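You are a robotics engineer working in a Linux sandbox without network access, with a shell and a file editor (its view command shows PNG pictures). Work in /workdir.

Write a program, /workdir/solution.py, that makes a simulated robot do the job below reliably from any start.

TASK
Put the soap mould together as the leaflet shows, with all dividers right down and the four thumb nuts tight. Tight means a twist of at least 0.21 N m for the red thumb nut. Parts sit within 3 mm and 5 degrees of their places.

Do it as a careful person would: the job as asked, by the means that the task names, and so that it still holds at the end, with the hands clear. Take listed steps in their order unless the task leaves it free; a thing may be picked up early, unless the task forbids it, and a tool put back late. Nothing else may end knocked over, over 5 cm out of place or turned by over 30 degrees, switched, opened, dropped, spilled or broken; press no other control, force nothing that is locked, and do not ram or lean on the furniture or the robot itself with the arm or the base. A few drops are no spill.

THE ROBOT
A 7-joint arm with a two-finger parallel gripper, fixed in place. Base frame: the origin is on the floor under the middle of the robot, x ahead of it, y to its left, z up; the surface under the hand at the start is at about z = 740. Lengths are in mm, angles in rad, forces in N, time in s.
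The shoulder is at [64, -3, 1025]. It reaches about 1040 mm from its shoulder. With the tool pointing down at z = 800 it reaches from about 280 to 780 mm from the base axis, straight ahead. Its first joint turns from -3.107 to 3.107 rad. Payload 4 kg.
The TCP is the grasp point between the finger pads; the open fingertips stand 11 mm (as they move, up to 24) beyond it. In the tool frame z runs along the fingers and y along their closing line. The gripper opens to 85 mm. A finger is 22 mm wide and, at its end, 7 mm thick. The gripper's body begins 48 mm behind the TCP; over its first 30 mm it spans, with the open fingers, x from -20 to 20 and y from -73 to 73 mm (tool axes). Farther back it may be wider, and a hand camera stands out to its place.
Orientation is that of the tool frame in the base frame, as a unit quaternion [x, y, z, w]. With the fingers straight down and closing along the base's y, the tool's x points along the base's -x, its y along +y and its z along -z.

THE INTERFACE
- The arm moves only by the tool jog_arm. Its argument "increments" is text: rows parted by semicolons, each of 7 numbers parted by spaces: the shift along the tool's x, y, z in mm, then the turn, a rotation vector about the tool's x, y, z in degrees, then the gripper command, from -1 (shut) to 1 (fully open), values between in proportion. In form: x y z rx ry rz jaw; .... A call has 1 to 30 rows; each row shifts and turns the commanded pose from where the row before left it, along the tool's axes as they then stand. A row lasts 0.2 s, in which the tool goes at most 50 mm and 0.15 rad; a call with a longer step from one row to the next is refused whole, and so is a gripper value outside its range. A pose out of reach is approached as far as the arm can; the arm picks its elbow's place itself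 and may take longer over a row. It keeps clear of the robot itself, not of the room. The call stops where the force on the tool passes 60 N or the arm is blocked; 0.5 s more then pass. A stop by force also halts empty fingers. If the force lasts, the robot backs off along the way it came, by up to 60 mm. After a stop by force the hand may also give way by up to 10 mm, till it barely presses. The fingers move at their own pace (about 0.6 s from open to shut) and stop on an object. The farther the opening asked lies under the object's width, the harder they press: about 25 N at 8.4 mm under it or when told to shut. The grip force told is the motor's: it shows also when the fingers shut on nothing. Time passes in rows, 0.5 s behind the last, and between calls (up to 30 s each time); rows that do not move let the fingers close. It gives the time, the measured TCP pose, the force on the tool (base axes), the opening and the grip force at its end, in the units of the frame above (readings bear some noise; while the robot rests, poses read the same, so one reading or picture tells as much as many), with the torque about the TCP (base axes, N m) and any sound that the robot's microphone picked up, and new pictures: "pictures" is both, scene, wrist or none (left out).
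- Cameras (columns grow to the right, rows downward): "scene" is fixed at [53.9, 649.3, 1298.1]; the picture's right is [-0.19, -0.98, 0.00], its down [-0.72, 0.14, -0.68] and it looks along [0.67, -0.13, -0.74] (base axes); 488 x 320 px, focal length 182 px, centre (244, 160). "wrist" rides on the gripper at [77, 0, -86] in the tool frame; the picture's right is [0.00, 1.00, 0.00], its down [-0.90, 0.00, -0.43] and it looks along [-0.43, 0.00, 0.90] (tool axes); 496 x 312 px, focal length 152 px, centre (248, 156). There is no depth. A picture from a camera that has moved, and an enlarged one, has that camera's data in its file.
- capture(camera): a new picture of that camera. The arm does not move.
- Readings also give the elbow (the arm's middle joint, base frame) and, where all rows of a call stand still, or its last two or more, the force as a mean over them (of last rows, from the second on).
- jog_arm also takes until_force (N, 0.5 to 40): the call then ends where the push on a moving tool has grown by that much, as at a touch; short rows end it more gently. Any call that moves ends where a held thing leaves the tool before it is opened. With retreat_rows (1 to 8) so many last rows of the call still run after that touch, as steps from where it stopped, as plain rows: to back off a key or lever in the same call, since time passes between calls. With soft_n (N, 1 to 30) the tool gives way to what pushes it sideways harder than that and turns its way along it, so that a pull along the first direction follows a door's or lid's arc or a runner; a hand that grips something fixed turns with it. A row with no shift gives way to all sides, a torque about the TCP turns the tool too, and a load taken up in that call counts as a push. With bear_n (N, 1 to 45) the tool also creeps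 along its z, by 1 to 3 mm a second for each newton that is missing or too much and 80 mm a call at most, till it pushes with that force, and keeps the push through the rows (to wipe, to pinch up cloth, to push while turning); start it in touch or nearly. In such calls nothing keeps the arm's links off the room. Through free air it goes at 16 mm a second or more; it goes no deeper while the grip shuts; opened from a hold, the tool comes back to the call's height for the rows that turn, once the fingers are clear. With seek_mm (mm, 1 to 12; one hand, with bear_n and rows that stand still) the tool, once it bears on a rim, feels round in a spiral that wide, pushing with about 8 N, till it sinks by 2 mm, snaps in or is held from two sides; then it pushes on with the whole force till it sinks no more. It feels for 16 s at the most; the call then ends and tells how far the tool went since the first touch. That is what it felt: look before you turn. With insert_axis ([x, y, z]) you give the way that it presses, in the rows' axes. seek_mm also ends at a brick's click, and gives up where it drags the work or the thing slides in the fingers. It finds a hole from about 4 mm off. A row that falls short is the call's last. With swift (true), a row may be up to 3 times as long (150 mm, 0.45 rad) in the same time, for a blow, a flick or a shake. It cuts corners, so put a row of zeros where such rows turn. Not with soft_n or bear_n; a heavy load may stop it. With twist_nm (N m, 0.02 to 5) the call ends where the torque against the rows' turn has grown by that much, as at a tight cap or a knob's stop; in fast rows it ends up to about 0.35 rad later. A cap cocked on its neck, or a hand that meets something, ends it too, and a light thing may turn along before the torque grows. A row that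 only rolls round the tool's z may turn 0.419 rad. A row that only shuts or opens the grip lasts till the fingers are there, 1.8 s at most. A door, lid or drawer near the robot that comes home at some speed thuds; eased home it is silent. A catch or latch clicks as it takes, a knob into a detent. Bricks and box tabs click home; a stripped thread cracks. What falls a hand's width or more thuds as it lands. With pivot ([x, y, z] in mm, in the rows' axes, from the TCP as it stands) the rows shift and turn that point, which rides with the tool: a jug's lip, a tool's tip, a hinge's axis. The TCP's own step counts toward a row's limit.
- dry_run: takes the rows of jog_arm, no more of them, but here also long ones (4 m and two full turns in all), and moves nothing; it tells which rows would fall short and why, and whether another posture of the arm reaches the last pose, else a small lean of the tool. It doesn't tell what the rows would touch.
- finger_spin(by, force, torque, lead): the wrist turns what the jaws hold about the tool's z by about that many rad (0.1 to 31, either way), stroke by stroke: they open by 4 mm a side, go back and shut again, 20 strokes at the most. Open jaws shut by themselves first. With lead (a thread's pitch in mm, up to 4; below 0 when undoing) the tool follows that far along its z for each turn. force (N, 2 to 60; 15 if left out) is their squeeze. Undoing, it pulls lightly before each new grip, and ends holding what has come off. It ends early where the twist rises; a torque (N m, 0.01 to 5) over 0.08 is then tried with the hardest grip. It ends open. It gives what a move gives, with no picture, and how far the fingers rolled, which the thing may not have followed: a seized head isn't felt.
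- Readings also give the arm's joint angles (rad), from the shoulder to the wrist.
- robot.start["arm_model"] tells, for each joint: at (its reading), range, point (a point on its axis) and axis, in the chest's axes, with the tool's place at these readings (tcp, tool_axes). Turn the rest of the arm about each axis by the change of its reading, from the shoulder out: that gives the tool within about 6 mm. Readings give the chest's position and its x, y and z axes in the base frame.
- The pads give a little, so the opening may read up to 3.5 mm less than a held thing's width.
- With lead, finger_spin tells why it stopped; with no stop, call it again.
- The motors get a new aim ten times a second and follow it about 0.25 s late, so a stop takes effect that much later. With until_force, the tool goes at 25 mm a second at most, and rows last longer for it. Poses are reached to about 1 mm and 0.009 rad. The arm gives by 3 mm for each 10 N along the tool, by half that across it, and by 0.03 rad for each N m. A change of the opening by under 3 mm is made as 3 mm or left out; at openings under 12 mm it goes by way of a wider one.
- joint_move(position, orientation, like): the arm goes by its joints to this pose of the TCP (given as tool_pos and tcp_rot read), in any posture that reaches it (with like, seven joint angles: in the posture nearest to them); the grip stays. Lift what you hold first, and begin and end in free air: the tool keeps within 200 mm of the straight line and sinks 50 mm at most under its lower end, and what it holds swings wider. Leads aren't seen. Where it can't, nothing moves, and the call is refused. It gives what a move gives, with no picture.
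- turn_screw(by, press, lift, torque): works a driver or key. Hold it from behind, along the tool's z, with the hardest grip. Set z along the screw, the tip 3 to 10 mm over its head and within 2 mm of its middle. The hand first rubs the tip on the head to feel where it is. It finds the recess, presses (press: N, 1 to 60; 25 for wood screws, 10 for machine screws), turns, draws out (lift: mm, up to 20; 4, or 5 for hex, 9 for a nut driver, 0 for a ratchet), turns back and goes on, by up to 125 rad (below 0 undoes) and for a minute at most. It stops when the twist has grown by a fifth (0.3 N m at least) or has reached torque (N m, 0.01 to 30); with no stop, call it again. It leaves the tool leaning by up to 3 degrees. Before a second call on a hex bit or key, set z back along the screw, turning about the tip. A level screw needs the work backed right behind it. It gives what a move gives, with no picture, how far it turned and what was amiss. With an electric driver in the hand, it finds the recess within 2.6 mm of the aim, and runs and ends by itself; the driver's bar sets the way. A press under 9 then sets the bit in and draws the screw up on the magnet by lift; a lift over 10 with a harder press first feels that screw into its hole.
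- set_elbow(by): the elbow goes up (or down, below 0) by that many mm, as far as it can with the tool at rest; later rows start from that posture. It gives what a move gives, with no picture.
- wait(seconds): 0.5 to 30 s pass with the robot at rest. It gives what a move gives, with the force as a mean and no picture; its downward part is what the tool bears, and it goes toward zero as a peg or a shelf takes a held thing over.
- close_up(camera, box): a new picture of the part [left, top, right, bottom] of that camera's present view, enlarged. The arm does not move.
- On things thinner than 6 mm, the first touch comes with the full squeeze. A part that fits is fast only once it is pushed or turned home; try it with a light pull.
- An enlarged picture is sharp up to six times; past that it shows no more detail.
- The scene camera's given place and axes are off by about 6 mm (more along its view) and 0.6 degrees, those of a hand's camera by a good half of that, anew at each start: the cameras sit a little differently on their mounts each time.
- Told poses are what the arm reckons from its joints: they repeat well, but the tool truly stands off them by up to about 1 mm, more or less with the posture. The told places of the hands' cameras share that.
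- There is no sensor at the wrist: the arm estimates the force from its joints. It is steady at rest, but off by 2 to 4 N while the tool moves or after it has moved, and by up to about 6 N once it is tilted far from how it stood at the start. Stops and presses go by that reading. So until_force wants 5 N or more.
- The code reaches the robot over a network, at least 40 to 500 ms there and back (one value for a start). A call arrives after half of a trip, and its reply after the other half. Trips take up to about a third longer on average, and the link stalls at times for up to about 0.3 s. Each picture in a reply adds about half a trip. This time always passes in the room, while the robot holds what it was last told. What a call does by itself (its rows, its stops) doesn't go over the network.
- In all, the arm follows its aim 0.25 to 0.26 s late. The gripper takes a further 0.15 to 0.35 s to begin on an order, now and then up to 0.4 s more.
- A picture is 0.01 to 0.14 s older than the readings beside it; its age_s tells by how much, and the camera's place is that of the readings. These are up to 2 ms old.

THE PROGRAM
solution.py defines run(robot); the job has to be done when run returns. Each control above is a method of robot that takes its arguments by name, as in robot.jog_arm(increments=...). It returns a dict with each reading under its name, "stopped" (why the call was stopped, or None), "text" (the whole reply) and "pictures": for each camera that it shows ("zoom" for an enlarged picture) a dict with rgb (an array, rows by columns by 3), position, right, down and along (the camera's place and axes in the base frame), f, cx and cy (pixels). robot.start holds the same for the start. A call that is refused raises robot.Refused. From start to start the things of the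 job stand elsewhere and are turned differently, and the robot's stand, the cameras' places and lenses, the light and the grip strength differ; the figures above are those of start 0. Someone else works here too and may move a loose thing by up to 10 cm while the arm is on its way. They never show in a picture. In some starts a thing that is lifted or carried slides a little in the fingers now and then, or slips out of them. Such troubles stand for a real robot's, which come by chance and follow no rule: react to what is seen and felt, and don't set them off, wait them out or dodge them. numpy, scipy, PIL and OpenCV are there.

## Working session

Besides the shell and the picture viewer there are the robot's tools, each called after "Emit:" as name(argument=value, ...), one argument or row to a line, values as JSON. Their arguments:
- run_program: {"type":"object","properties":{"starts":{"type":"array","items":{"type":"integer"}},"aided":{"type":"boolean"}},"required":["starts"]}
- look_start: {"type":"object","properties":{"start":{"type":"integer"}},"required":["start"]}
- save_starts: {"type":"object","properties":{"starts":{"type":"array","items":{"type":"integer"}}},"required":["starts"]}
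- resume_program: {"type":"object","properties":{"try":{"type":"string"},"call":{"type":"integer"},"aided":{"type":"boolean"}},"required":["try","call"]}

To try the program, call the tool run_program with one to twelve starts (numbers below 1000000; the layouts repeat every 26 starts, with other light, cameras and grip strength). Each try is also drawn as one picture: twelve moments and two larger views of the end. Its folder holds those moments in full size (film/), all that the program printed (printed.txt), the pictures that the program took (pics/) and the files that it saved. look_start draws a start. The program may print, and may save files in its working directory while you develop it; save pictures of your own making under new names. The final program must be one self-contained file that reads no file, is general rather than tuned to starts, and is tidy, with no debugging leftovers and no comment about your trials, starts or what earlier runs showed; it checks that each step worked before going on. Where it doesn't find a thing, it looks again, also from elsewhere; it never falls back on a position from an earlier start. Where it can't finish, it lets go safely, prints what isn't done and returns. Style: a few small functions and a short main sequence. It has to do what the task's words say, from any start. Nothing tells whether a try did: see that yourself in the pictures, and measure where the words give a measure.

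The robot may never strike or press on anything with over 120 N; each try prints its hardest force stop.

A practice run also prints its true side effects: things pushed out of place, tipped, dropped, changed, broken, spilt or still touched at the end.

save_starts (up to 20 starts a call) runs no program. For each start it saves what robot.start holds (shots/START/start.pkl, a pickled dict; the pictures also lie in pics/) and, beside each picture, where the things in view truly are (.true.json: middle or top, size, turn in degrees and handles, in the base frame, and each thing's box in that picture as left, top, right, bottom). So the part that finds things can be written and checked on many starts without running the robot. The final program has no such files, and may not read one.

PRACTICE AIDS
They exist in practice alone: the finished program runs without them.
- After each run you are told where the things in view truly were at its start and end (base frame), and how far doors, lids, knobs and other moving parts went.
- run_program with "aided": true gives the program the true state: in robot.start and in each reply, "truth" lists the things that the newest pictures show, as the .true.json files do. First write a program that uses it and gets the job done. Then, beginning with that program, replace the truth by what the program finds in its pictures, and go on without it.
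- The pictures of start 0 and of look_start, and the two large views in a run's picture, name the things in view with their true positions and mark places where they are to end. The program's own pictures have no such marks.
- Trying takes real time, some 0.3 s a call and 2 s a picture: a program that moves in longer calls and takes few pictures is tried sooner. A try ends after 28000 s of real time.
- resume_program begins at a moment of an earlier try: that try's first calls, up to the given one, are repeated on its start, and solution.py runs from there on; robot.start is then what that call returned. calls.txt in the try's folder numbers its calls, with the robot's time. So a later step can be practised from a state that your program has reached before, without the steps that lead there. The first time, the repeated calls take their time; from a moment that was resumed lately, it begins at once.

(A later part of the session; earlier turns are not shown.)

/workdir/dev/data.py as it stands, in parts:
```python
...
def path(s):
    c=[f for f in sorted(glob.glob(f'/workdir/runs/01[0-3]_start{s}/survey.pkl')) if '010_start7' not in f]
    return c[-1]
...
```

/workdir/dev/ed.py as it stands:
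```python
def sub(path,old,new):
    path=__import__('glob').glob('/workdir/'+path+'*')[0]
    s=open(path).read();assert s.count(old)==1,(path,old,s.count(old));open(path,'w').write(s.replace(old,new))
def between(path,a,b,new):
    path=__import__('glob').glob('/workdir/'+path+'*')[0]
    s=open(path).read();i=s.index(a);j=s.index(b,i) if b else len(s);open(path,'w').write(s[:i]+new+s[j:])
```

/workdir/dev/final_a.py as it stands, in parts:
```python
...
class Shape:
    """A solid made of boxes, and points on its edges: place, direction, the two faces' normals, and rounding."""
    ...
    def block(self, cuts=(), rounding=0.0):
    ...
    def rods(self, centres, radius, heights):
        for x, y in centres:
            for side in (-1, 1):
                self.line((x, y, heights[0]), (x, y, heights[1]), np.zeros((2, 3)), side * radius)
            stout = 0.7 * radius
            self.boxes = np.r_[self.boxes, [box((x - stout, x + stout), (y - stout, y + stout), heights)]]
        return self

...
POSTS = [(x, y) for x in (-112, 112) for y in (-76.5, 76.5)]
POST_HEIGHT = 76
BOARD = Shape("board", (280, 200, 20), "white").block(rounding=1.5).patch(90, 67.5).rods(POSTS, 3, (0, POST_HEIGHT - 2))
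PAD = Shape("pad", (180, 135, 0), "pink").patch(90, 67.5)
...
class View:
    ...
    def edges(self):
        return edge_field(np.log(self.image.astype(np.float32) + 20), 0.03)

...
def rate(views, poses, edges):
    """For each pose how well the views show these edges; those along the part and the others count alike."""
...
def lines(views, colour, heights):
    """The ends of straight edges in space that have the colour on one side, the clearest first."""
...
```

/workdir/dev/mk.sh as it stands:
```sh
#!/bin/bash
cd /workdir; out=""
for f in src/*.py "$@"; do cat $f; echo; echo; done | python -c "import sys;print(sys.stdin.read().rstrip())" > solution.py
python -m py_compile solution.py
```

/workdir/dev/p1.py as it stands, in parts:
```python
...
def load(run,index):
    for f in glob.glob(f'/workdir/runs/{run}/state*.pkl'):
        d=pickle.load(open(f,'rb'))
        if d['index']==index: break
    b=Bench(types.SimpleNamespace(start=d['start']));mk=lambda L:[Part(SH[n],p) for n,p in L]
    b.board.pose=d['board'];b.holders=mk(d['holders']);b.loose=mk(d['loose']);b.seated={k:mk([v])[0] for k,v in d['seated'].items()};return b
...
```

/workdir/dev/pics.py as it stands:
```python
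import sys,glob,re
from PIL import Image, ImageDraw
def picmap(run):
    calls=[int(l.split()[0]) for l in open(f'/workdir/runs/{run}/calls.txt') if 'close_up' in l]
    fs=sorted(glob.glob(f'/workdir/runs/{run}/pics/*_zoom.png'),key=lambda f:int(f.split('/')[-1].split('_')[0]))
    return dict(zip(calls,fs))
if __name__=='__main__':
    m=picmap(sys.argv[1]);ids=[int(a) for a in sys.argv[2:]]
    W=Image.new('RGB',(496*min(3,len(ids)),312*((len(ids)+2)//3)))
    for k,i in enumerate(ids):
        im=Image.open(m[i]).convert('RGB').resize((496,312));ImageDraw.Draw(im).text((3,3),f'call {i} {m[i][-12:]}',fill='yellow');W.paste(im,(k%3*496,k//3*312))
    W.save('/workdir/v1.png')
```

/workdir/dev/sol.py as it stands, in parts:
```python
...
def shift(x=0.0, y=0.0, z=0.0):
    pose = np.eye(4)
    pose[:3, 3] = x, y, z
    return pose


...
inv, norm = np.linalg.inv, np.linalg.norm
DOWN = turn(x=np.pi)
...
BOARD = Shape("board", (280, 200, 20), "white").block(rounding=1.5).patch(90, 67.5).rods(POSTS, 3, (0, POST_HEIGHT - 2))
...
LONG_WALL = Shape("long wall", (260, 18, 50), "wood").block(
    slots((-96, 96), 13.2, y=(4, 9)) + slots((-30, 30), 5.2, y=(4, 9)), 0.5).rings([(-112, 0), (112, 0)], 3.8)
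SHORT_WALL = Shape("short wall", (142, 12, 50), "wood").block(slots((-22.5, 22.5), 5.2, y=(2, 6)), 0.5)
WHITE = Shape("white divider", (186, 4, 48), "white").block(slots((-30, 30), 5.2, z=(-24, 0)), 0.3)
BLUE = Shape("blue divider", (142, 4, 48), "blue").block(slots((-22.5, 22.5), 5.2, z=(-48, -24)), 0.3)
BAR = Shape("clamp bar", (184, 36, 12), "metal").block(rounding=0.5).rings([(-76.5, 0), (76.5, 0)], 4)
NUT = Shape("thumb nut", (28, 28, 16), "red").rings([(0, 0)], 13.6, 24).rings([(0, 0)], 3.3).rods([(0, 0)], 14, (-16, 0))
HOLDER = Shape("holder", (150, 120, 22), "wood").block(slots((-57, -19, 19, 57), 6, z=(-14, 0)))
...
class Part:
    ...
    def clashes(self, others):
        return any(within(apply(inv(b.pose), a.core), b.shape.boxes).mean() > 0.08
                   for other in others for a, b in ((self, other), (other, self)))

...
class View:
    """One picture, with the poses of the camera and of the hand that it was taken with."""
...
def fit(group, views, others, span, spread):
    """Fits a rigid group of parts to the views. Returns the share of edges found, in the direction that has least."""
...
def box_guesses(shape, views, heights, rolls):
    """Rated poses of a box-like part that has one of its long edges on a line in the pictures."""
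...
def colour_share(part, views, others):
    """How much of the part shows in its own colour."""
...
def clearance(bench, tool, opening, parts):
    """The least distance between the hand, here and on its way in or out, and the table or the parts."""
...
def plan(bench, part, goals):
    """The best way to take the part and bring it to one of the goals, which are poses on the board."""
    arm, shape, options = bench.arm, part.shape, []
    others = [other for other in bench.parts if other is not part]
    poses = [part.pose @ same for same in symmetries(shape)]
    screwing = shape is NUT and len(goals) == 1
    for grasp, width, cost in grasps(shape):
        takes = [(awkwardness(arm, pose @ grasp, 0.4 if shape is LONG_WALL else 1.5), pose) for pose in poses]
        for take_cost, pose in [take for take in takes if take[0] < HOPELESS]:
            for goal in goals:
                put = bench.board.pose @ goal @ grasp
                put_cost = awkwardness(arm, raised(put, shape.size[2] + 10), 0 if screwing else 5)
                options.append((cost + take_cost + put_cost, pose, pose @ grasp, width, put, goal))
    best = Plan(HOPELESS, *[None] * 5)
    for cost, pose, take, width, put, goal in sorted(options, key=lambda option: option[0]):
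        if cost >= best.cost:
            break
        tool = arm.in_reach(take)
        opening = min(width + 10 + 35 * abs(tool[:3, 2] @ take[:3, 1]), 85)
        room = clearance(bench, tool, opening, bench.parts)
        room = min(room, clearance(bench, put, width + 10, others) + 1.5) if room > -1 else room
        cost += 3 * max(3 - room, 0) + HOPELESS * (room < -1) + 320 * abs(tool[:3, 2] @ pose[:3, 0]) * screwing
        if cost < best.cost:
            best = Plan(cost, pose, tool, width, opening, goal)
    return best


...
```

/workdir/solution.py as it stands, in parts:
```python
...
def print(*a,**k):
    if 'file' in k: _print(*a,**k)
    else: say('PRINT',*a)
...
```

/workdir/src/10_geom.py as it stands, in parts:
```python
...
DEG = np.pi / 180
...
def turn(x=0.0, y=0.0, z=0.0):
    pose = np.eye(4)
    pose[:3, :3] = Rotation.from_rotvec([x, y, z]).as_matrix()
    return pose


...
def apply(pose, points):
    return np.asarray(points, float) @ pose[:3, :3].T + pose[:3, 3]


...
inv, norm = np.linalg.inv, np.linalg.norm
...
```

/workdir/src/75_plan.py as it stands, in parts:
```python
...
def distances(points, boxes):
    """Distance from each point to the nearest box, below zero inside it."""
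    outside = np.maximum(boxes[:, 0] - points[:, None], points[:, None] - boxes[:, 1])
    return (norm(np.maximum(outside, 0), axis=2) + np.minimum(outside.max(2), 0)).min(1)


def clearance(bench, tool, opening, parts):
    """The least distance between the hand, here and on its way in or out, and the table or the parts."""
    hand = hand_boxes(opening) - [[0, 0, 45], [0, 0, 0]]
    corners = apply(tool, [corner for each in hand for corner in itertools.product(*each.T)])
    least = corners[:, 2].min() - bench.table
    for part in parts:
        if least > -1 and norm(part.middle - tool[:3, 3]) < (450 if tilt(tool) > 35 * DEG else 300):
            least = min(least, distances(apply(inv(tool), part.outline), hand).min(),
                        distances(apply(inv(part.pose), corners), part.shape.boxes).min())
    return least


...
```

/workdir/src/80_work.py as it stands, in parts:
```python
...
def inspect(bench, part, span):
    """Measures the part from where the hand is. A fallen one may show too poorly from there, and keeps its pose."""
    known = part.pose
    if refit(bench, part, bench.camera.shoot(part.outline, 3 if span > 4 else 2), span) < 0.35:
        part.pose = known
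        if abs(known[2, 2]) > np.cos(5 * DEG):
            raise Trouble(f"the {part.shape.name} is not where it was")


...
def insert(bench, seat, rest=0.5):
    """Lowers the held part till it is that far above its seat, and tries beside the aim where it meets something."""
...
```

```bash
cd /workdir; awk '/^\[57[0-9] /,/^\[594 /' runs/044_start213/log.txt | cut -c1-210 | head -20; echo ....; awk '/^\[1123 /,/^\[1273 /' runs/044_start213/log.txt | grep -v "fit .* \(thumb\|clamp\|soap\|board\)\|straighten" | cut -c1-210 | head -48
```

```text
[570 c392] EVENT rest white divider [-117.8  -76.1   74. ] yaw -90 lean 4.3 ('err', array([-0.4, -0.9, -0.3]), 5) after (9, [810.0, 858.0])
[570 c392] PART 5 white divider
[570 c392]   plan white divider 1 cost 2.1 w 4.0 open 14 [-0. -0. -2. -0. -0. -0.] tilt 4 0.3s
[570 c392]   plan white divider 1 cost 2.1 w 4.0 open 14 [-0. -0. -2. -0. -0. -0.] tilt 4 0.3s
[575 c395]   fit 137 white divider q0.58 [-0.56  2.85 -0.    0.   -0.    0.3 ] n 2
[575 c395]   plan white divider 1 cost 0.1 w 4.0 open 14 [ 0.  0.  6.  0. -0.  0.] tilt 4 0.2s
[577 c396]   grip 14.0 14.0 0.1 F [1.3, -0.7, 1.7] J [0.567, 0.55, -0.225, 1.34, 0.047, 1.262, 0.126] pred [0.08 1.26 0.22]
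[582 c398]   feel {'force': 8, 'step': 6} False left [-0.22  0.33 -1.02] [ 0.13 -0.12 -0.21] F [0.8, 0.7, 2.5] w 14.0
[582 c400]   fit 138 white divider q0.78 [ 0.25 -0.39  0.01 -0.   -0.    0.04] n 2
[584 c401]   feel {'force': 8} False left [ 0.62  0.11 -0.81] [ 0.13 -0.12 -0.25] F [0.9, 0.9, 1.7] w 14.0
[587 c402]   feel {'force': 8, 'step': 4} False left [ 1.01 -0.28 -0.71] [ 0.13 -0.12 -0.25] F [0.7, -0.6, 1.7] w 14.0
[593 c403]   grip 0 10.1 21.8 F [1.3, -1.6, 1.5] J [0.564, 0.698, -0.209, 1.527, 0.075, 0.932, 0.129] pred [0.09 0.93 0.26]
[593 c403] EVENT trouble 5 the fingers missed the white divider
[593 c403] ['fit_next', 'grasp']
[594 c404]   grip 20.1 20.5 0.1 F [0.0, 0.1, 2.5] J [0.567, 0.698, -0.209, 1.527, 0.075, 0.932, 0.126] pred [0.09 0.93 0.26]
....
[1123 c802] EVENT rest blue divider [-116.6  -75.8   73. ] yaw -90 lean 4.3 ('err', array([-0.4, -0.7,  0.5]), 4) after (6, [810.0, 858.0])
[1123 c802] PART 7 blue divider
[1123 c802]   plan blue divider 1 cost 2.1 w 4.0 open 14 [   0.    0.   -2.   -0.    0. -180.] tilt 4 0.2s
[1123 c802]   plan blue divider 1 cost 2.1 w 4.0 open 14 [   0.    0.   -2.   -0.    0. -180.] tilt 4 0.2s
[1132 c805]   fit 269 blue divider q0.61 [ 0.06  0.53  0.01 -0.   -0.   -0.17] n 1
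[1132 c805]   plan blue divider 1 cost 1.2 w 4.0 open 14 [   0.    0.    6.    0.    0. -180.] tilt 4 0.2s
[1134 c806]   grip 14.0 14.4 0.1 F [-0.1, 0.3, 2.2] J [0.874, 0.546, 0.3, 1.351, -0.236, 1.283, 0.349] pred [0.08 1.26 0.22]
[1138 c808]   feel {'force': 8, 'step': 6} False left [-0.29 -0.12 -0.53] [ 0.13 -0.22  0.17] F [1.9, -0.2, 2.1] w 14.4
[1138 c809]   fit 270 blue divider q0.82 [-0.58  0.26  0.01 -0.   -0.   -0.06] n 1
[1140 c810]   feel {'force': 8} False left [-0.76 -0.21 -0.91] [ 0.13 -0.22  0.23] F [1.8, 1.1, 2.2] w 14.4
[1143 c811]   feel {'force': 8, 'step': 4} False left [0.   0.15 0.08] [-0.08 -0.07 -0.14] F [1.0, -0.1, 3.2] w 14.4
[1148 c812]   grip 0 9.7 21.5 F [2.8, -2.3, 2.4] J [0.857, 0.691, 0.269, 1.543, -0.295, 0.956, 0.417] pred [0.09 0.93 0.25]
[1148 c812] EVENT trouble 7 the fingers missed the blue divider
[1148 c812] ['fit_next', 'grasp']
[1150 c813]   grip 19.7 19.1 0.2 F [1.7, -0.3, 1.7] J [0.857, 0.693, 0.265, 1.539, -0.298, 0.962, 0.417] pred [0.1  0.93 0.25]
[1157 c816]   grip 85 85.0 0.1 F [1.0, 0.8, 1.6] J [0.99, 0.211, 0.326, 1.484, -0.066, 1.457, 0.075] pred [-0.    1.46 -0.  ]
[1189 c853]   fit 278 blue divider q0.66 [-0.3  -1.61  0.01  0.   -0.   -0.42] n 28
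[1189 c853] SURVEY missing {}
[1189 c853] PART 7 blue divider
[1189 c853]   plan blue divider 1 cost 2.1 w 4.0 open 14 [  -0.   -0.   -2.    0.    0. -180.] tilt 4 0.2s
[1189 c853]   plan blue divider 1 cost 2.1 w 4.0 open 14 [  -0.   -0.   -2.    0.    0. -180.] tilt 4 0.2s
[1198 c855]   fit 279 blue divider q0.84 [ 0.39  0.4   0.    0.   -0.    0.25] n 1
[1198 c855]   plan blue divider 1 cost 2.0 w 4.0 open 14 [   0.   -0.    6.   -0.    0. -180.] tilt 4 0.2s
[1200 c856]   grip 14.0 13.7 0.0 F [1.0, -0.3, 1.9] J [0.616, 0.552, -0.136, 1.333, -0.009, 1.267, 0.155] pred [0.08 1.27 0.21]
[1204 c858]   feel {'force': 8, 'step': 6} False left [ 0.17 -0.14  0.37] [ 0.18 -0.07  0.14] F [0.5, 0.1, 3.1] w 13.7
[1204 c859]   fit 280 blue divider q0.76 [ 0.1   0.29  0.01  0.    0.   -0.19] n 1
[1206 c860]   feel {'force': 8} False left [0.1  0.11 0.68] [-0.33  0.18 -0.14] F [-0.7, 1.6, 3.0] w 13.7
[1209 c861]   feel {'force': 8, 'step': 4} True left [-0.64  1.28 -1.43] [-0.18  0.12 -0.14] F [1.3, 0.1, 1.2] w 14.0
[1209 c861] EVENT trouble 7 the fingers met something at the blue divider
[1209 c861] ['fit_next', 'grasp']
[1210 c862]   grip 24.0 24.1 0.0 F [0.5, 0.2, 2.3] J [0.611, 0.691, -0.134, 1.527, 0.009, 0.937, 0.164] pred [0.1  0.94 0.25]
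[1217 c865]   grip 85 85.3 0.1 F [-0.2, -0.1, 1.3] J [0.62, 0.22, -0.133, 1.466, 0.024, 1.461, -0.023] pred [0.01 1.46 0.  ]
[1247 c902]   fit 288 blue divider q0.70 [-0.59 -0.94  0.1   0.   -0.   -0.22] n 28
[1247 c902] SURVEY missing {}
[1247 c902] PART 7 blue divider
[1247 c902]   plan blue divider 1 cost 2.1 w 4.0 open 14 [   0.   -0.   -2.   -0.    0. -180.] tilt 4 0.2s
[1247 c902]   plan blue divider 1 cost 2.1 w 4.0 open 14 [   0.   -0.   -2.   -0.    0. -180.] tilt 4 0.2s
[1255 c904]   fit 289 blue divider q0.84 [0.51 0.67 0.01 0.   0.   0.4 ] n 1
[1255 c904]   plan blue divider 1 cost 1.5 w 4.0 open 14 [   0.   -0.    6.   -0.    0. -180.] tilt 4 0.2s
[1257 c905]   grip 14.0 14.0 0.0 F [0.6, 0.5, 2.4] J [0.592, 0.555, -0.182, 1.333, 0.023, 1.267, 0.127] pred [0.08 1.27 0.2 ]
[1262 c907]   feel {'force': 8, 'step': 6} False left [-0.43  0.43  0.08] [-0.07  0.18  0.04] F [0.8, 0.7, 2.6] w 14.0
[1262 c908]   fit 290 blue divider q0.55 [-0.19  0.23  0.01 -0.   -0.   -0.17] n 1
[1264 c909]   feel {'force': 8} False left [ 0.04 -0.06  0.3 ] [-0.07  0.18  0.21] F [0.3, -0.1, 2.9] w 14.0
[1266 c910]   feel {'force': 8, 'step': 4} False left [-0.9   0.41 -0.41] [0.08 0.13 0.21] F [3.3, -1.5, 2.9] w 14.4
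[1272 c911]   grip 0 9.7 21.5 F [3.6, -3.7, 2.5] J [0.59, 0.695, -0.171, 1.532, 0.049, 0.925, 0.134] pred [0.09 0.93 0.24]
[1272 c911] EVENT trouble 7 the fingers missed the blue divider
[1272 c911] ['fit_next', 'grasp']
[1274 c912]   grip 19.7 20.2 0.1 F [-0.9, 0.5, 2.8] J [0.593, 0.695, -0.169, 1.532, 0.051, 0.925, 0.131] pred [0.08 0.92 0.24]
```

```bash
cd /workdir; cat > /tmp/e.py <<'EOF'
import sys; sys.path.insert(0,'dev')
from ed import *
sub('src/20','.rods(POSTS, 3, (0, POST_HEIGHT - 2))','.rods(POSTS, 3, (0, POST_HEIGHT))')
sub('src/75','''            least = min(least, distances(apply(inv(tool), part.outline), hand).min(),
''','''            points = np.vstack([part.shape.edges[:, 0], *part.shape.boxes])
            least = min(least, distances(apply(inv(tool) @ part.pose, points), hand).min(),
''')
sub('src/80','np.cos(5 * DEG)','np.cos(3 * DEG)')
EOF
python /tmp/e.py; awk '/^\[402 /,/^\[905 /' runs/044_start215/log.txt | grep "PART\|plan white\|grip 0 \|EVENT\|True left\|fit .* white.* n [1-4]$\|PLACED" | cut -c1-150 | head -60
```

```text
[402 c318] EVENT lost 110 white divider found [(array([790., 139., 772.]), array([-0.  ,  0.86,  0.51]), array([-0.6,  0.9, -0.8]))]
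[402 c318] PART 4 white divider
[402 c318]   plan white divider 1 cost 7.0 w 4.0 open 14 [-16.   0.   3.  -0.  40.   0.] tilt 40 0.3s
[402 c318]   plan white divider 1 cost 200.0 1.3s
[402 c318]   plan white divider 1 cost 7.0 w 4.0 open 14 [-16.   0.   3.  -0.  40.   0.] tilt 40 0.4s
[411 c321]   fit 114 white divider q0.97 [-0.55  0.12 -0.01  0.    0.   -0.22] n 2
[411 c321]   plan white divider 1 cost 7.0 w 4.0 open 14 [-16.   0.   3.  -0.  40.   0.] tilt 40 0.3s
[418 c326]   fit 115 white divider q0.89 [0.36 0.06 0.02 0.   0.   0.07] n 2
[424 c329]   grip 0 4.1 31.0 F [-0.9, 0.3, 4.0] J [0.517, 1.475, 0.438, 0.213, 0.258, 1.349, -1.457] pred [-0.7   1.37 -1.51]
[467 c364] PLACED 4 white divider True [-0.59 -0.44 -0.2  -0.06 -0.11  0.25] [760.0, 808.0] [0.96 0.96 0.37 0.44]
[467 c364] PART 5 white divider
[467 c364]   plan white divider 1 cost 200.0 2.3s
[467 c364]   plan white divider 20 cost 61.4 w 48.0 open 74 [ 15.  20.  24.  61. -10. -10.] tilt 12 23.0s
[467 c364]   plan white divider 20 cost 61.4 w 48.0 open 74 [ 15.  20.  24.  61. -10. -10.] tilt 12 17.1s
[503 c367]   fit 135 white divider q0.67 [ 0.69 -0.    0.1  -0.    0.02  0.  ] n 2
[503 c367]   plan white divider 20 cost 61.4 w 48.0 open 74 [ 15.  20.  24.  61. -10. -10.] tilt 13 17.8s
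[527 c371]   fit 136 white divider q0.81 [-0.08 -0.01 -0.3   0.    0.06  0.  ] n 1
[539 c375]   grip 0 8.0 34.6 F [0.9, 1.4, 6.9] J [0.272, 1.428, -0.391, 0.148, 0.604, 1.531, 1.953] pred [-0.21  1.51  1.98]
[539 c375] EVENT trouble 5 the fingers missed the white divider
[575 c416] PART 5 white divider
[575 c416]   plan white divider 1 cost 8.1 w 4.0 open 14 [   5.    0.    6.   19.    0. -179.] tilt 12 0.9s
[575 c416]   plan white divider 1 cost 8.1 w 4.0 open 14 [   5.    0.    6.   19.    0. -179.] tilt 12 0.9s
[588 c419]   fit 150 white divider q0.66 [-1.    0.96  0.    0.    0.   -0.02] n 2
[588 c419]   plan white divider 1 cost 11.0 w 4.0 open 14 [  5.   0.   6.  -0. -12.  -0.] tilt 12 1.2s
[603 c425]   fit 151 white divider q0.22 [-1.73  1.03 -0.    0.    0.    0.02] n 2
[603 c425] EVENT trouble 5 the white divider is not where it was
[663 c487] EVENT lost 173 white divider found [(array([804., 144., 785.]), array([ 0., -0.,  1.]), array([-1.3,  0.6, -1.2]))]
[663 c487] PART 5 white divider
[663 c487]   plan white divider 1 cost 9.4 w 4.0 open 14 [  5.  -0.   6.   0. -12.  -0.] tilt 12 1.3s
[663 c487]   plan white divider 1 cost 9.4 w 4.0 open 14 [  5.  -0.   6.   0. -12.  -0.] tilt 12 1.2s
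[672 c490]   fit 177 white divider q0.75 [-0.53  0.11  0.   -0.    0.    0.01] n 2
[672 c490]   plan white divider 1 cost 9.1 w 4.0 open 14 [  5.   0.   6.   0. -12.  -0.] tilt 12 1.5s
[680 c495]   fit 178 white divider q0.92 [-0.17  0.12  0.01  0.   -0.   -0.1 ] n 2
[690 c498]   grip 0 8.0 34.5 F [-0.1, 3.2, 0.0] J [0.23, 1.361, -0.382, 0.264, 0.571, 1.456, 1.937] pred [-0.19  1.43  1.99]
[690 c498] EVENT trouble 5 the fingers missed the white divider
[744 c560] EVENT lost 198 blue divider found [(array([777., 115., 771.]), array([-0.  ,  0.12,  0.99]), array([-1. ,  0.9, -0.6]))]
[744 c560] PART 5 white divider
[744 c560]   plan white divider 1 cost 8.3 w 4.0 open 14 [  5.   0.   6.  -0. -12.  -0.] tilt 12 1.1s
[744 c560]   plan white divider 1 cost 8.3 w 4.0 open 14 [  5.   0.   6.  -0. -12.  -0.] tilt 12 1.1s
[752 c563]   fit 202 white divider q0.59 [-0.16  0.33 -0.01  0.    0.   -0.03] n 2
[752 c563]   plan white divider 1 cost 7.3 w 4.0 open 14 [  5.   0.   6.  -0. -12.  -0.] tilt 12 0.9s
[759 c568]   fit 203 white divider q0.92 [-0.32 -0.04  0.02 -0.    0.   -0.02] n 2
[769 c571]   grip 0 8.0 34.7 F [1.3, 2.2, 2.9] J [0.236, 1.384, -0.417, 0.209, 0.6, 1.485, 1.944] pred [-0.19  1.46  1.99]
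[769 c571] EVENT trouble 5 the fingers missed the white divider
[806 c612] PART 5 white divider
[806 c612]   plan white divider 1 cost 8.4 w 4.0 open 14 [  5.  -0.   6.  -0. -12.  -0.] tilt 12 1.1s
[806 c612]   plan white divider 1 cost 8.4 w 4.0 open 14 [  5.  -0.   6.  -0. -12.  -0.] tilt 12 1.0s
[819 c616]   fit 214 white divider q0.61 [-0.44  0.2   0.01  0.   -0.   -0.02] n 2
[819 c616]   plan white divider 1 cost 7.8 w 4.0 open 14 [  5.   0.   6.  -0. -12.  -0.] tilt 12 1.1s
[826 c621]   fit 215 white divider q0.89 [-0.13  0.23  0.02 -0.    0.   -0.08] n 2
[836 c624]   grip 0 8.0 34.6 F [1.5, 2.9, 1.6] J [0.241, 1.381, -0.354, 0.213, 0.538, 1.475, 1.95] pred [-0.19  1.46  1.99]
[836 c624] EVENT trouble 5 the fingers missed the white divider
[871 c665] PART 5 white divider
[871 c665]   plan white divider 1 cost 8.1 w 4.0 open 14 [  5.   0.   6.  -0. -12.  -0.] tilt 12 1.0s
[871 c665]   plan white divider 1 cost 8.1 w 4.0 open 14 [  5.   0.   6.  -0. -12.  -0.] tilt 12 1.0s
[883 c668]   fit 227 white divider q0.62 [-0.47 -0.04  0.   -0.   -0.    0.04] n 2
[883 c668]   plan white divider 1 cost 8.3 w 4.0 open 14 [  5.   0.   6.  -0. -12.  -0.] tilt 12 1.0s
[890 c673]   fit 228 white divider q0.94 [-0.03  0.24  0.01  0.   -0.   -0.04] n 2
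[900 c676]   grip 0 8.0 35.0 F [1.8, 2.4, 0.4] J [0.25, 1.415, -0.438, 0.134, 0.621, 1.517, 1.969] pred [-0.19  1.51  2.  ]
[900 c676] EVENT trouble 5 the fingers missed the white divider
```

```bash
cd /workdir; python - <<'EOF'
from PIL import Image
a=Image.open('runs/044_start210/film.png').crop((640,600,1280,1000));b=Image.open('runs/044_start215/film.png').crop((640,600,1280,1000))
W=Image.new('RGB',(1280,400));W.paste(a,(0,0));W.paste(b,(640,0));W.save('v2.png')
EOF
grep -n "truth" runs/044_start210/log.txt | head -1 | cut -c1-900; grep -n "SURVEY\|DROPPED\|EVENT lost" runs/044_start210/log.txt | head -8 | cut -c1-150; ls dev
```

```text
182:[464 c309]    truth [{'name': 'white divider', 'centre': [567.0, 220.0, 774.0], 'size': [186.0, 4.0, 48.0], 'yaw': -57.0, 'tilt': 7, 'foot_top_z': [740.0, 809.0]}, {'name': 'blue divider', 'centre': [658.0, 242.0, 772.0], 'size': [142.0, 4.0, 48.0], 'yaw': -64.0, 'tilt': 0, 'foot_top_z': [748.0, 796.0]}, {'name': 'white divider', 'centre': [760.0, 293.0, 772.0], 'size': [186.0, 4.0, 48.0], 'yaw': -64.0, 'tilt': 0, 'foot_top_z': [748.0, 796.0]}, {'name': 'blue divider', 'centre': [692.0, 259.0, 772.0], 'size': [142.0, 4.0, 48.0], 'yaw': -64.0, 'tilt': 0, 'foot_top_z': [748.0, 796.0]}]
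23:[74 c55] SURVEY missing {}
136:[406 c253] EVENT trouble 4 DROPPED at row 9
162:[448 c294] SURVEY missing {'white divider': 1}
181:[464 c309] EVENT lost 109 white divider found []
242:[595 c397] SURVEY missing {'blue divider': 1, 'white divider': 1}
248:[625 c418] EVENT lost 177 blue divider found [(array([694., 263., 784.]), array([0.04, 0.01, 1.  ]), array([-2.4,  1.5, 11.9]))]
268:[625 c418] EVENT lost 183 white divider found []
294:[672 c459] SURVEY missing {'white divider': 1}
aided.py
base0.py
c1.py
caldata.py
clean029.py
collect.py
crop.py
data.py
debug.py
drop.py
ed.py
exp1.py
final_a.py
fit0.py
fitted0.pkl
fitted1.pkl
fitted10.pkl
fitted11.pkl
fitted12.pkl
fitted13.pkl
fitted14.pkl
fitted15.pkl
fitted16.pkl
fitted17.pkl
fitted18.pkl
fitted19.pkl
fitted2.pkl
fitted20.pkl
fitted21.pkl
fitted22.pkl
fitted23.pkl
fitted24.pkl
fitted25.pkl
fitted3.pkl
fitted4.pkl
fitted5.pkl
fitted6.pkl
fitted7.pkl
fitted8.pkl
fitted9.pkl
h1.py
h2.py
h3.py
h4.py
h5.py
h6.py
mk.sh
opt.py
p1.py
pics.py
probe.py
r1.py
reach0.py
reach1.py
rectify0.py
showfit.py
sol.py
strips.py
t1.py
t2.py
t3.py
t4.py
t5.py
t6.py
t7.py
t8.py
```

View /workdir/v2.png

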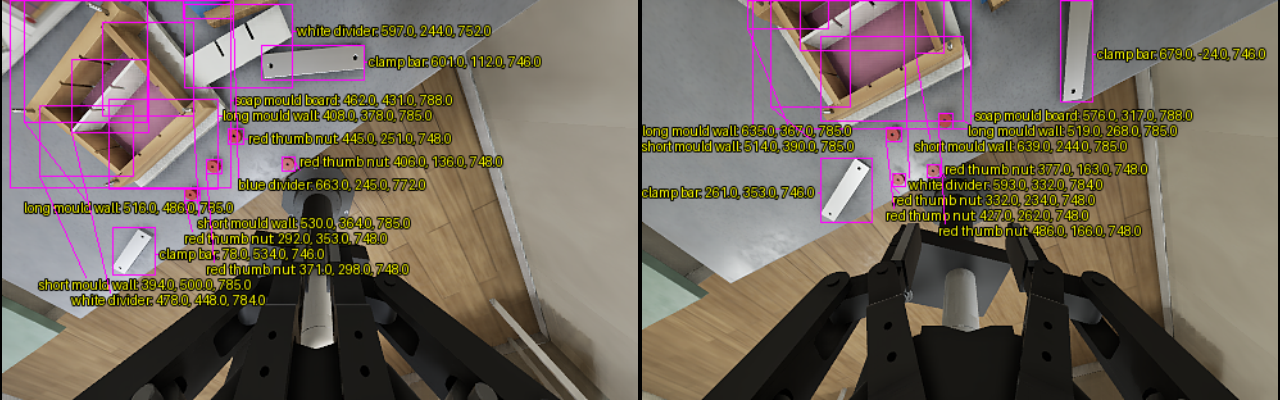

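```bash
cd /workdir; python dev/pics.py 044_start215 366 371 495 ; cp v1.png v3.png; python dev/pics.py 044_start210 296 301 306; python - <<'EOF'
from PIL import Image
W=Image.new('RGB',(1488,624));W.paste(Image.open('v3.png'),(0,0));W.paste(Image.open('v1.png'),(0,312));W.save('v1.png')
EOF
sed -n 163,181p runs/044_start210/log.txt | cut -c1-120; cat dev/t8.py | head -30
```

```text
[464 c309]   fit 110 white divider q0.31 [-0.22  0.63 -3.94 -1.52  2.94 -0.25] n 40
[464 c309]   fit 111 white divider q0.29 [ 0.17 -2.14 -2.32  0.59  0.6  -0.43] n 40
[464 c309]   fit 112 white divider q0.27 [ 1.01 -0.14 -2.57 -0.48  1.08 -2.38] n 40
[464 c309]   fit 113 white divider q0.14 [ 0.19  0.34  2.56  0.41 -1.12  2.33] n 40
[464 c309]   fit 114 white divider q0.22 [-2.94 -0.53 -3.75  4.45 -0.69  0.56] n 40
[464 c309]   fit 115 white divider q0.26 [-2.16 -3.07  3.97  4.35  0.79 -0.54] n 40
[464 c309]   fit 116 white divider q0.37 [ 3.89  2.81 -0.25 -0.68 -0.01 -1.2 ] n 40
[464 c309]   fit 117 white divider q0.29 [ 3.86 -1.89  0.08 -0.4  -0.04  0.86] n 40
[464 c309]   fit 118 white divider q0.23 [ 0.42  0.1   0.82 -0.4  -0.19 -0.11] n 40
[464 c309]   fit 119 white divider q0.19 [ 1.82  0.2  -0.92 -0.38  0.18  0.14] n 40
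[464 c309]   fit 120 white divider q0.19 [ 1.74  1.85 -0.87  0.7  -0.79  0.54] n 40
[464 c309]   fit 121 white divider q0.36 [ 2.4  -2.18  0.79  0.98  0.77 -0.61] n 40
[464 c309]   fit 122 white divider q0.20 [-5.09  0.69 -0.62  0.19 -0.36 -0.07] n 40
[464 c309]   fit 123 white divider q0.27 [-4.17 -0.69 -0.62  0.96 -0.13  0.03] n 40
[464 c309]   fit 124 white divider q0.48 [ 1.81 -0.51 -0.17 -1.44 -0.04  1.64] n 40
[464 c309]   fit 125 white divider q0.44 [ 2.03  1.38  0.19 -1.37  0.03 -1.55] n 40
[464 c309]   fit 126 white divider q0.42 [-1.31 -1.3  -0.37  1.07  0.04  1.16] n 40
[464 c309]   fit 127 white divider q0.39 [-1.17 -0.35  0.37  1.73 -0.06 -0.92] n 40
[464 c309] EVENT lost 109 white divider found []
from data import *
import time
LOGF=[]
exec(src('1','2','3','4','5','6'))
SH={s.name:s for s in(BOARD,LONG_WALL,SHORT_WALL,WHITE,BLUE,BAR,NUT,HOLDER)}
mode=sys.argv[1];ALL=[]
for s in map(int,sys.argv[2:]):
    d=load(s,View);f=pickle.load(open(f'/workdir/dev/fitted{s}.pkl','rb'));T=[Part(SH[n],p) for n,p in f['parts']]
    V=d['survey']
    for v in V: v.pose=v.tool@f['mount']
    b=[p for p in T if p.shape is BOARD][0];P=[b];z=b.pose[2,3]-20;t0=time.time();msg=''
    for shape,n,h in((LONG_WALL,2,50),(SHORT_WALL,2,50),(BLUE,2,56),(WHITE,2,56),(BAR,2,12),(NUT,4,16),(HOLDER,1,22)):
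        LOGF.clear()
        got=find(shape,n,V,P,[z+h]) if mode=='0' else find(shape,n,V,P,z+np.arange(2,100,2.),np.arange(0,360,6)*DEG)
        P+=got;tr=[t for t in T if t.shape is shape]
        if shape is HOLDER:
            ds=[t for t in T if t.shape in(WHITE,BLUE)];tr=[Part(HOLDER,shift(*np.mean([t.pose[:2,3] for t in ds],0),z+22)@turn(z=heading(ds[0].pose)+np.pi/2))]
        def err(pose):
            t=min(tr,key=lambda t:norm(core(t).mean(0)-core(Part(shape,pose)).mean(0)));return norm(core(t).mean(0)-core(Part(shape,pose)).mean(0)),(t.pose[:3,1]@pose[:3,1] if 'wall' in shape.name else t.pose[:3,2]@pose[:3,2] if 'div' in shape.name else 1)
        for nme,sc,q,sh,pose in LOGF: ALL.append((s,nme,sc,max(q),sh,*err(pose)))
        e=[err(g.pose) for g in got]
        if len(got)<n or any(x>2 or y<.99 for x,y in e): msg+=f'\n    {shape.name} {len(got)}/{n} {np.round(e,2).tolist()} '+str([(round(sc,2),np.round(q,2).tolist(),round(sh,2),round(err(pose)[0])) for _,sc,q,sh,pose in LOGF]).replace('np.float64','')
    print(s,round(time.time()-t0,1),msg)
for nme in SH:
    A=np.array([a[2:] for a in ALL if a[1]==nme])
    if len(A):
        ok=A[:,3]<3
        print(nme,'true',ok.sum(),A[ok,:3].min(0),np.median(A[ok,:3],0),'false',(~ok).sum(),A[~ok,:3].max(0) if (~ok).any() else '')
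```

View /workdir/v1.png

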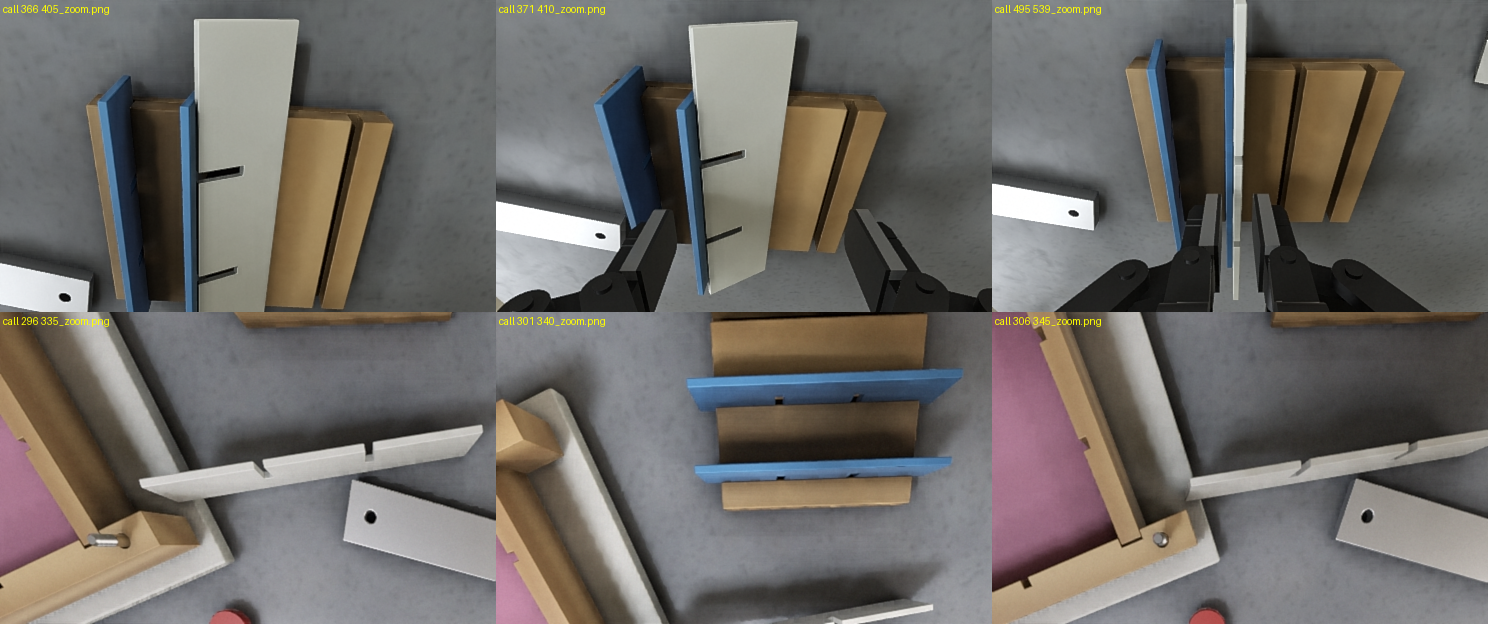

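```bash
cd /workdir; cat > /tmp/e.py <<'EOF'
import sys; sys.path.insert(0,'dev')
from ed import *
sub('src/75','''        room = min(room, clearance(bench, put, width + 10, others) + 1.5) if room > -1 else room
''','''        for place, jaw in ((tool, width), (put, width + 10)):
            room = min(room, clearance(bench, place, jaw, others) + 1.5) if room > -1 else room
''')
EOF
python /tmp/e.py; dev/mk.sh; cp solution.py dev/sol.py; cat > dev/l1.py <<'EOF'
import sys,pickle,glob,json,time
sys.path.insert(0,'/workdir/dev')
import sol
from sol import *
from pics import picmap
from PIL import Image
np.set_printoptions(suppress=True,precision=2,linewidth=200)
SH={s.name:s for s in(BOARD,LONG_WALL,SHORT_WALL,WHITE,BLUE,BAR,NUT,HOLDER)}
def records(run):
    out=[];f=open(f'/workdir/runs/{run}/fits.pkl','rb')
    while True:
        try: out.append(pickle.load(f))
        except EOFError: return out
def views_of(run,recs):
    m=picmap(run);V=[]
    for r in recs:
        v=View.__new__(View);v.image=np.asarray(Image.open(m[r['call']]).convert('RGB'));v.pose,v.tool,v.opening,v.focal,v.centre=r['pose'],r['tool'],r['opening'],r['focal'],r['centre'];V.append(v)
    return V
if __name__=='__main__':
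    run=sys.argv[1];r=records(run)[int(sys.argv[2])];V=views_of(run,r['views']);shape=SH[r['shape']];others=[Part(SH[n],p) for n,p in r['parts']]
    T=[np.array(t['centre']) for t in r['truth']];T=[t for t in T if min(norm(o.middle-t) for o in others)>8];print(T)
    G=sorted(box_guesses(shape,V,r['table']+np.arange(2,110,2.),np.arange(0,360,6)*DEG),key=lambda g:-g[0])
    n=0
    for sc,p in G:
        g=Part(shape,p);d=min(norm(g.middle-t) for t in T)
        if not g.clashes(others) and (n<10 or d<15):
            n+=1;flips=[np.eye(4),shift(z=-48)@DOWN];P=[Part(shape,p@f) for f in flips]
            q=[fit([x],V,others,[3,2,0,0,0,1],[3,3,3.5,3,3,2]) for x in P];b=P[np.argmax(q)]
            print('%.2f'%sc,g.middle,p[2,:3],'d %.1f'%d,np.array(q),'-> d %.1f'%min(norm(b.middle-t) for t in T),'share %.2f'%colour_share(b,V,others))
        elif d<15: print('clash %.2f'%sc,d)
EOF
python dev/l1.py 044_start210 109
```

```text
[array([567., 220., 774.])]
0.46 [580.3  359.11 727.79] [0.   0.41 0.91] d 147.2 [0.31 0.29] -> d 148.3 share 0.14
0.45 [572.06 107.36 734.8 ] [0.   0.87 0.5 ] d 119.4 [0.27 0.14] -> d 120.2 share 0.00
0.44 [572.45 106.27 734.8 ] [0.   0.87 0.5 ] d 120.4 [0.2 0.1] -> d 117.8 share 0.00
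0.43 [572.55 107.71 732.26] [ 0.   -0.87  0.5 ] d 119.9 [0.25 0.35] -> d 121.9 share 0.95
0.43 [565.45 346.63 726.23] [-0.03  0.41  0.91] d 135.3 [0.22 0.26] -> d 136.7 share 0.19
0.43 [571.25 105.67 735.21] [ 0.   -0.95  0.31] d 120.8 [0.37 0.3 ] -> d 121.1 share 0.92
0.43 [570.02 110.83 735.21] [ 0.   -0.95  0.31] d 115.9 [0.37 0.29] -> d 120.3 share 0.80
0.42 [571.48 105.24 735.21] [ 0.   -0.95  0.31] d 121.2 [0.33 0.32] -> d 121.3 share 0.92
0.42 [592.61 110.87 726.87] [ 0.   -0.1   0.99] d 121.6 [0.23 0.19] -> d 120.8 share 0.47
0.42 [592.99 110.63 724.87] [ 0.   -0.1   0.99] d 122.7 [0.21 0.25] -> d 120.9 share 0.48
```

```bash
cd /workdir; cat > dev/l2.py <<'EOF'
from l1 import *
run=sys.argv[1];r=records(run)[int(sys.argv[2])];V=views_of(run,r['views']);shape=SH[r['shape']];others=[Part(SH[n],p) for n,p in r['parts']]
best=None
for s in(-1,1):
    p=Part(shape,shift(567,220,774)@turn(z=-57*DEG)@turn(y=s*7*DEG)@shift(z=24));q=fit([p],V,others,[3,2,0,0,0,1],[3,3,3.5,3,3,2]);print(q,p.middle,p.pose[2,:3],colour_share(p,V,others))
    if not best or q>best[0]: best=q,p
p=best[1];out=Shape("", shape.size, "").block().edges[::2];print('rate',rate(V,np.array([p.pose]),out))
L=lines(V,shape.colour,r['table']+np.arange(2,110,2.));print(len(L));known=0
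for i,(a,b) in enumerate(L):
    k=min(distances(apply(inv(o.pose),[a,b]),o.shape.boxes).max() for o in others)<2.5;known+=k
    if distances(apply(inv(p.pose),[a,b]),shape.boxes).max()<5: print(i,known,apply(inv(p.pose),[a,b]).ravel())
EOF
cd dev; python l2.py 044_start210 109 | head -30
```

```text
0.3194192377495463 [569.25 217.9  773.49] [ 0.12 -0.    0.99] 0.9933481152993349
0.7800995024875622 [566.99 220.11 775.08] [-0.12 -0.04  0.99] 0.9977728285077951
rate [0.58]
1176
81 49 [-35.54  -2.76 -43.01  76.82  -3.38 -37.71]
102 60 [-28.89  -1.51 -52.24  72.43  -3.52 -36.22]
114 65 [-72.07  -3.44 -41.34  16.75  -2.59 -42.82]
119 68 [-85.95  -3.19 -38.95  19.19  -2.89 -42.54]
129 74 [-86.43  -2.95 -41.01   7.81  -3.13 -39.87]
141 79 [88.65  1.75  0.19 36.12  2.   -0.01]
143 80 [-36.29   2.27  -0.56 -88.71   1.74   1.24]
146 80 [-36.67   1.78   1.39 -89.37   2.11  -0.84]
147 80 [-36.88   1.66   1.36 -89.56   2.09  -0.87]
149 81 [89.52  2.12  0.31 35.71  1.78  1.95]
150 81 [89.03  2.15  0.25 35.92  1.82  1.97]
153 81 [-36.05   2.3   -0.53 -87.46   1.66   1.38]
154 81 [-36.6    2.02  -0.61 -88.62   2.    -0.76]
155 81 [-36.51   2.08  -0.59 -89.23   1.98  -0.83]
158 82 [-62.61  -3.69 -38.2   16.41  -3.07 -40.86]
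161 83 [87.97  1.97  0.12 32.12  2.1  -0.48]
163 84 [88.96  2.1   0.24 33.7   2.15 -0.29]
165 85 [88.44  2.15  0.18 34.57  2.18 -0.19]
167 86 [88.5   2.17  0.19 34.62  2.19 -0.18]
170 86 [89.    2.16  0.25 33.74  2.11 -0.29]
171 86 [ 23.24  -3.65 -40.07  88.02  -3.32 -40.41]
173 87 [-38.18   2.32   1.23 -91.06   1.85  -1.05]
178 90 [ 23.39   1.93   0.49 -24.95   1.88   0.77]
186 95 [89.64  1.77 -1.71 35.99  1.94 -2.04]
187 95 [ 22.56   1.69   2.39 -24.63   2.26  -1.19]
188 95 [ 23.02   2.22   0.45 -25.22   2.    -1.27]
```

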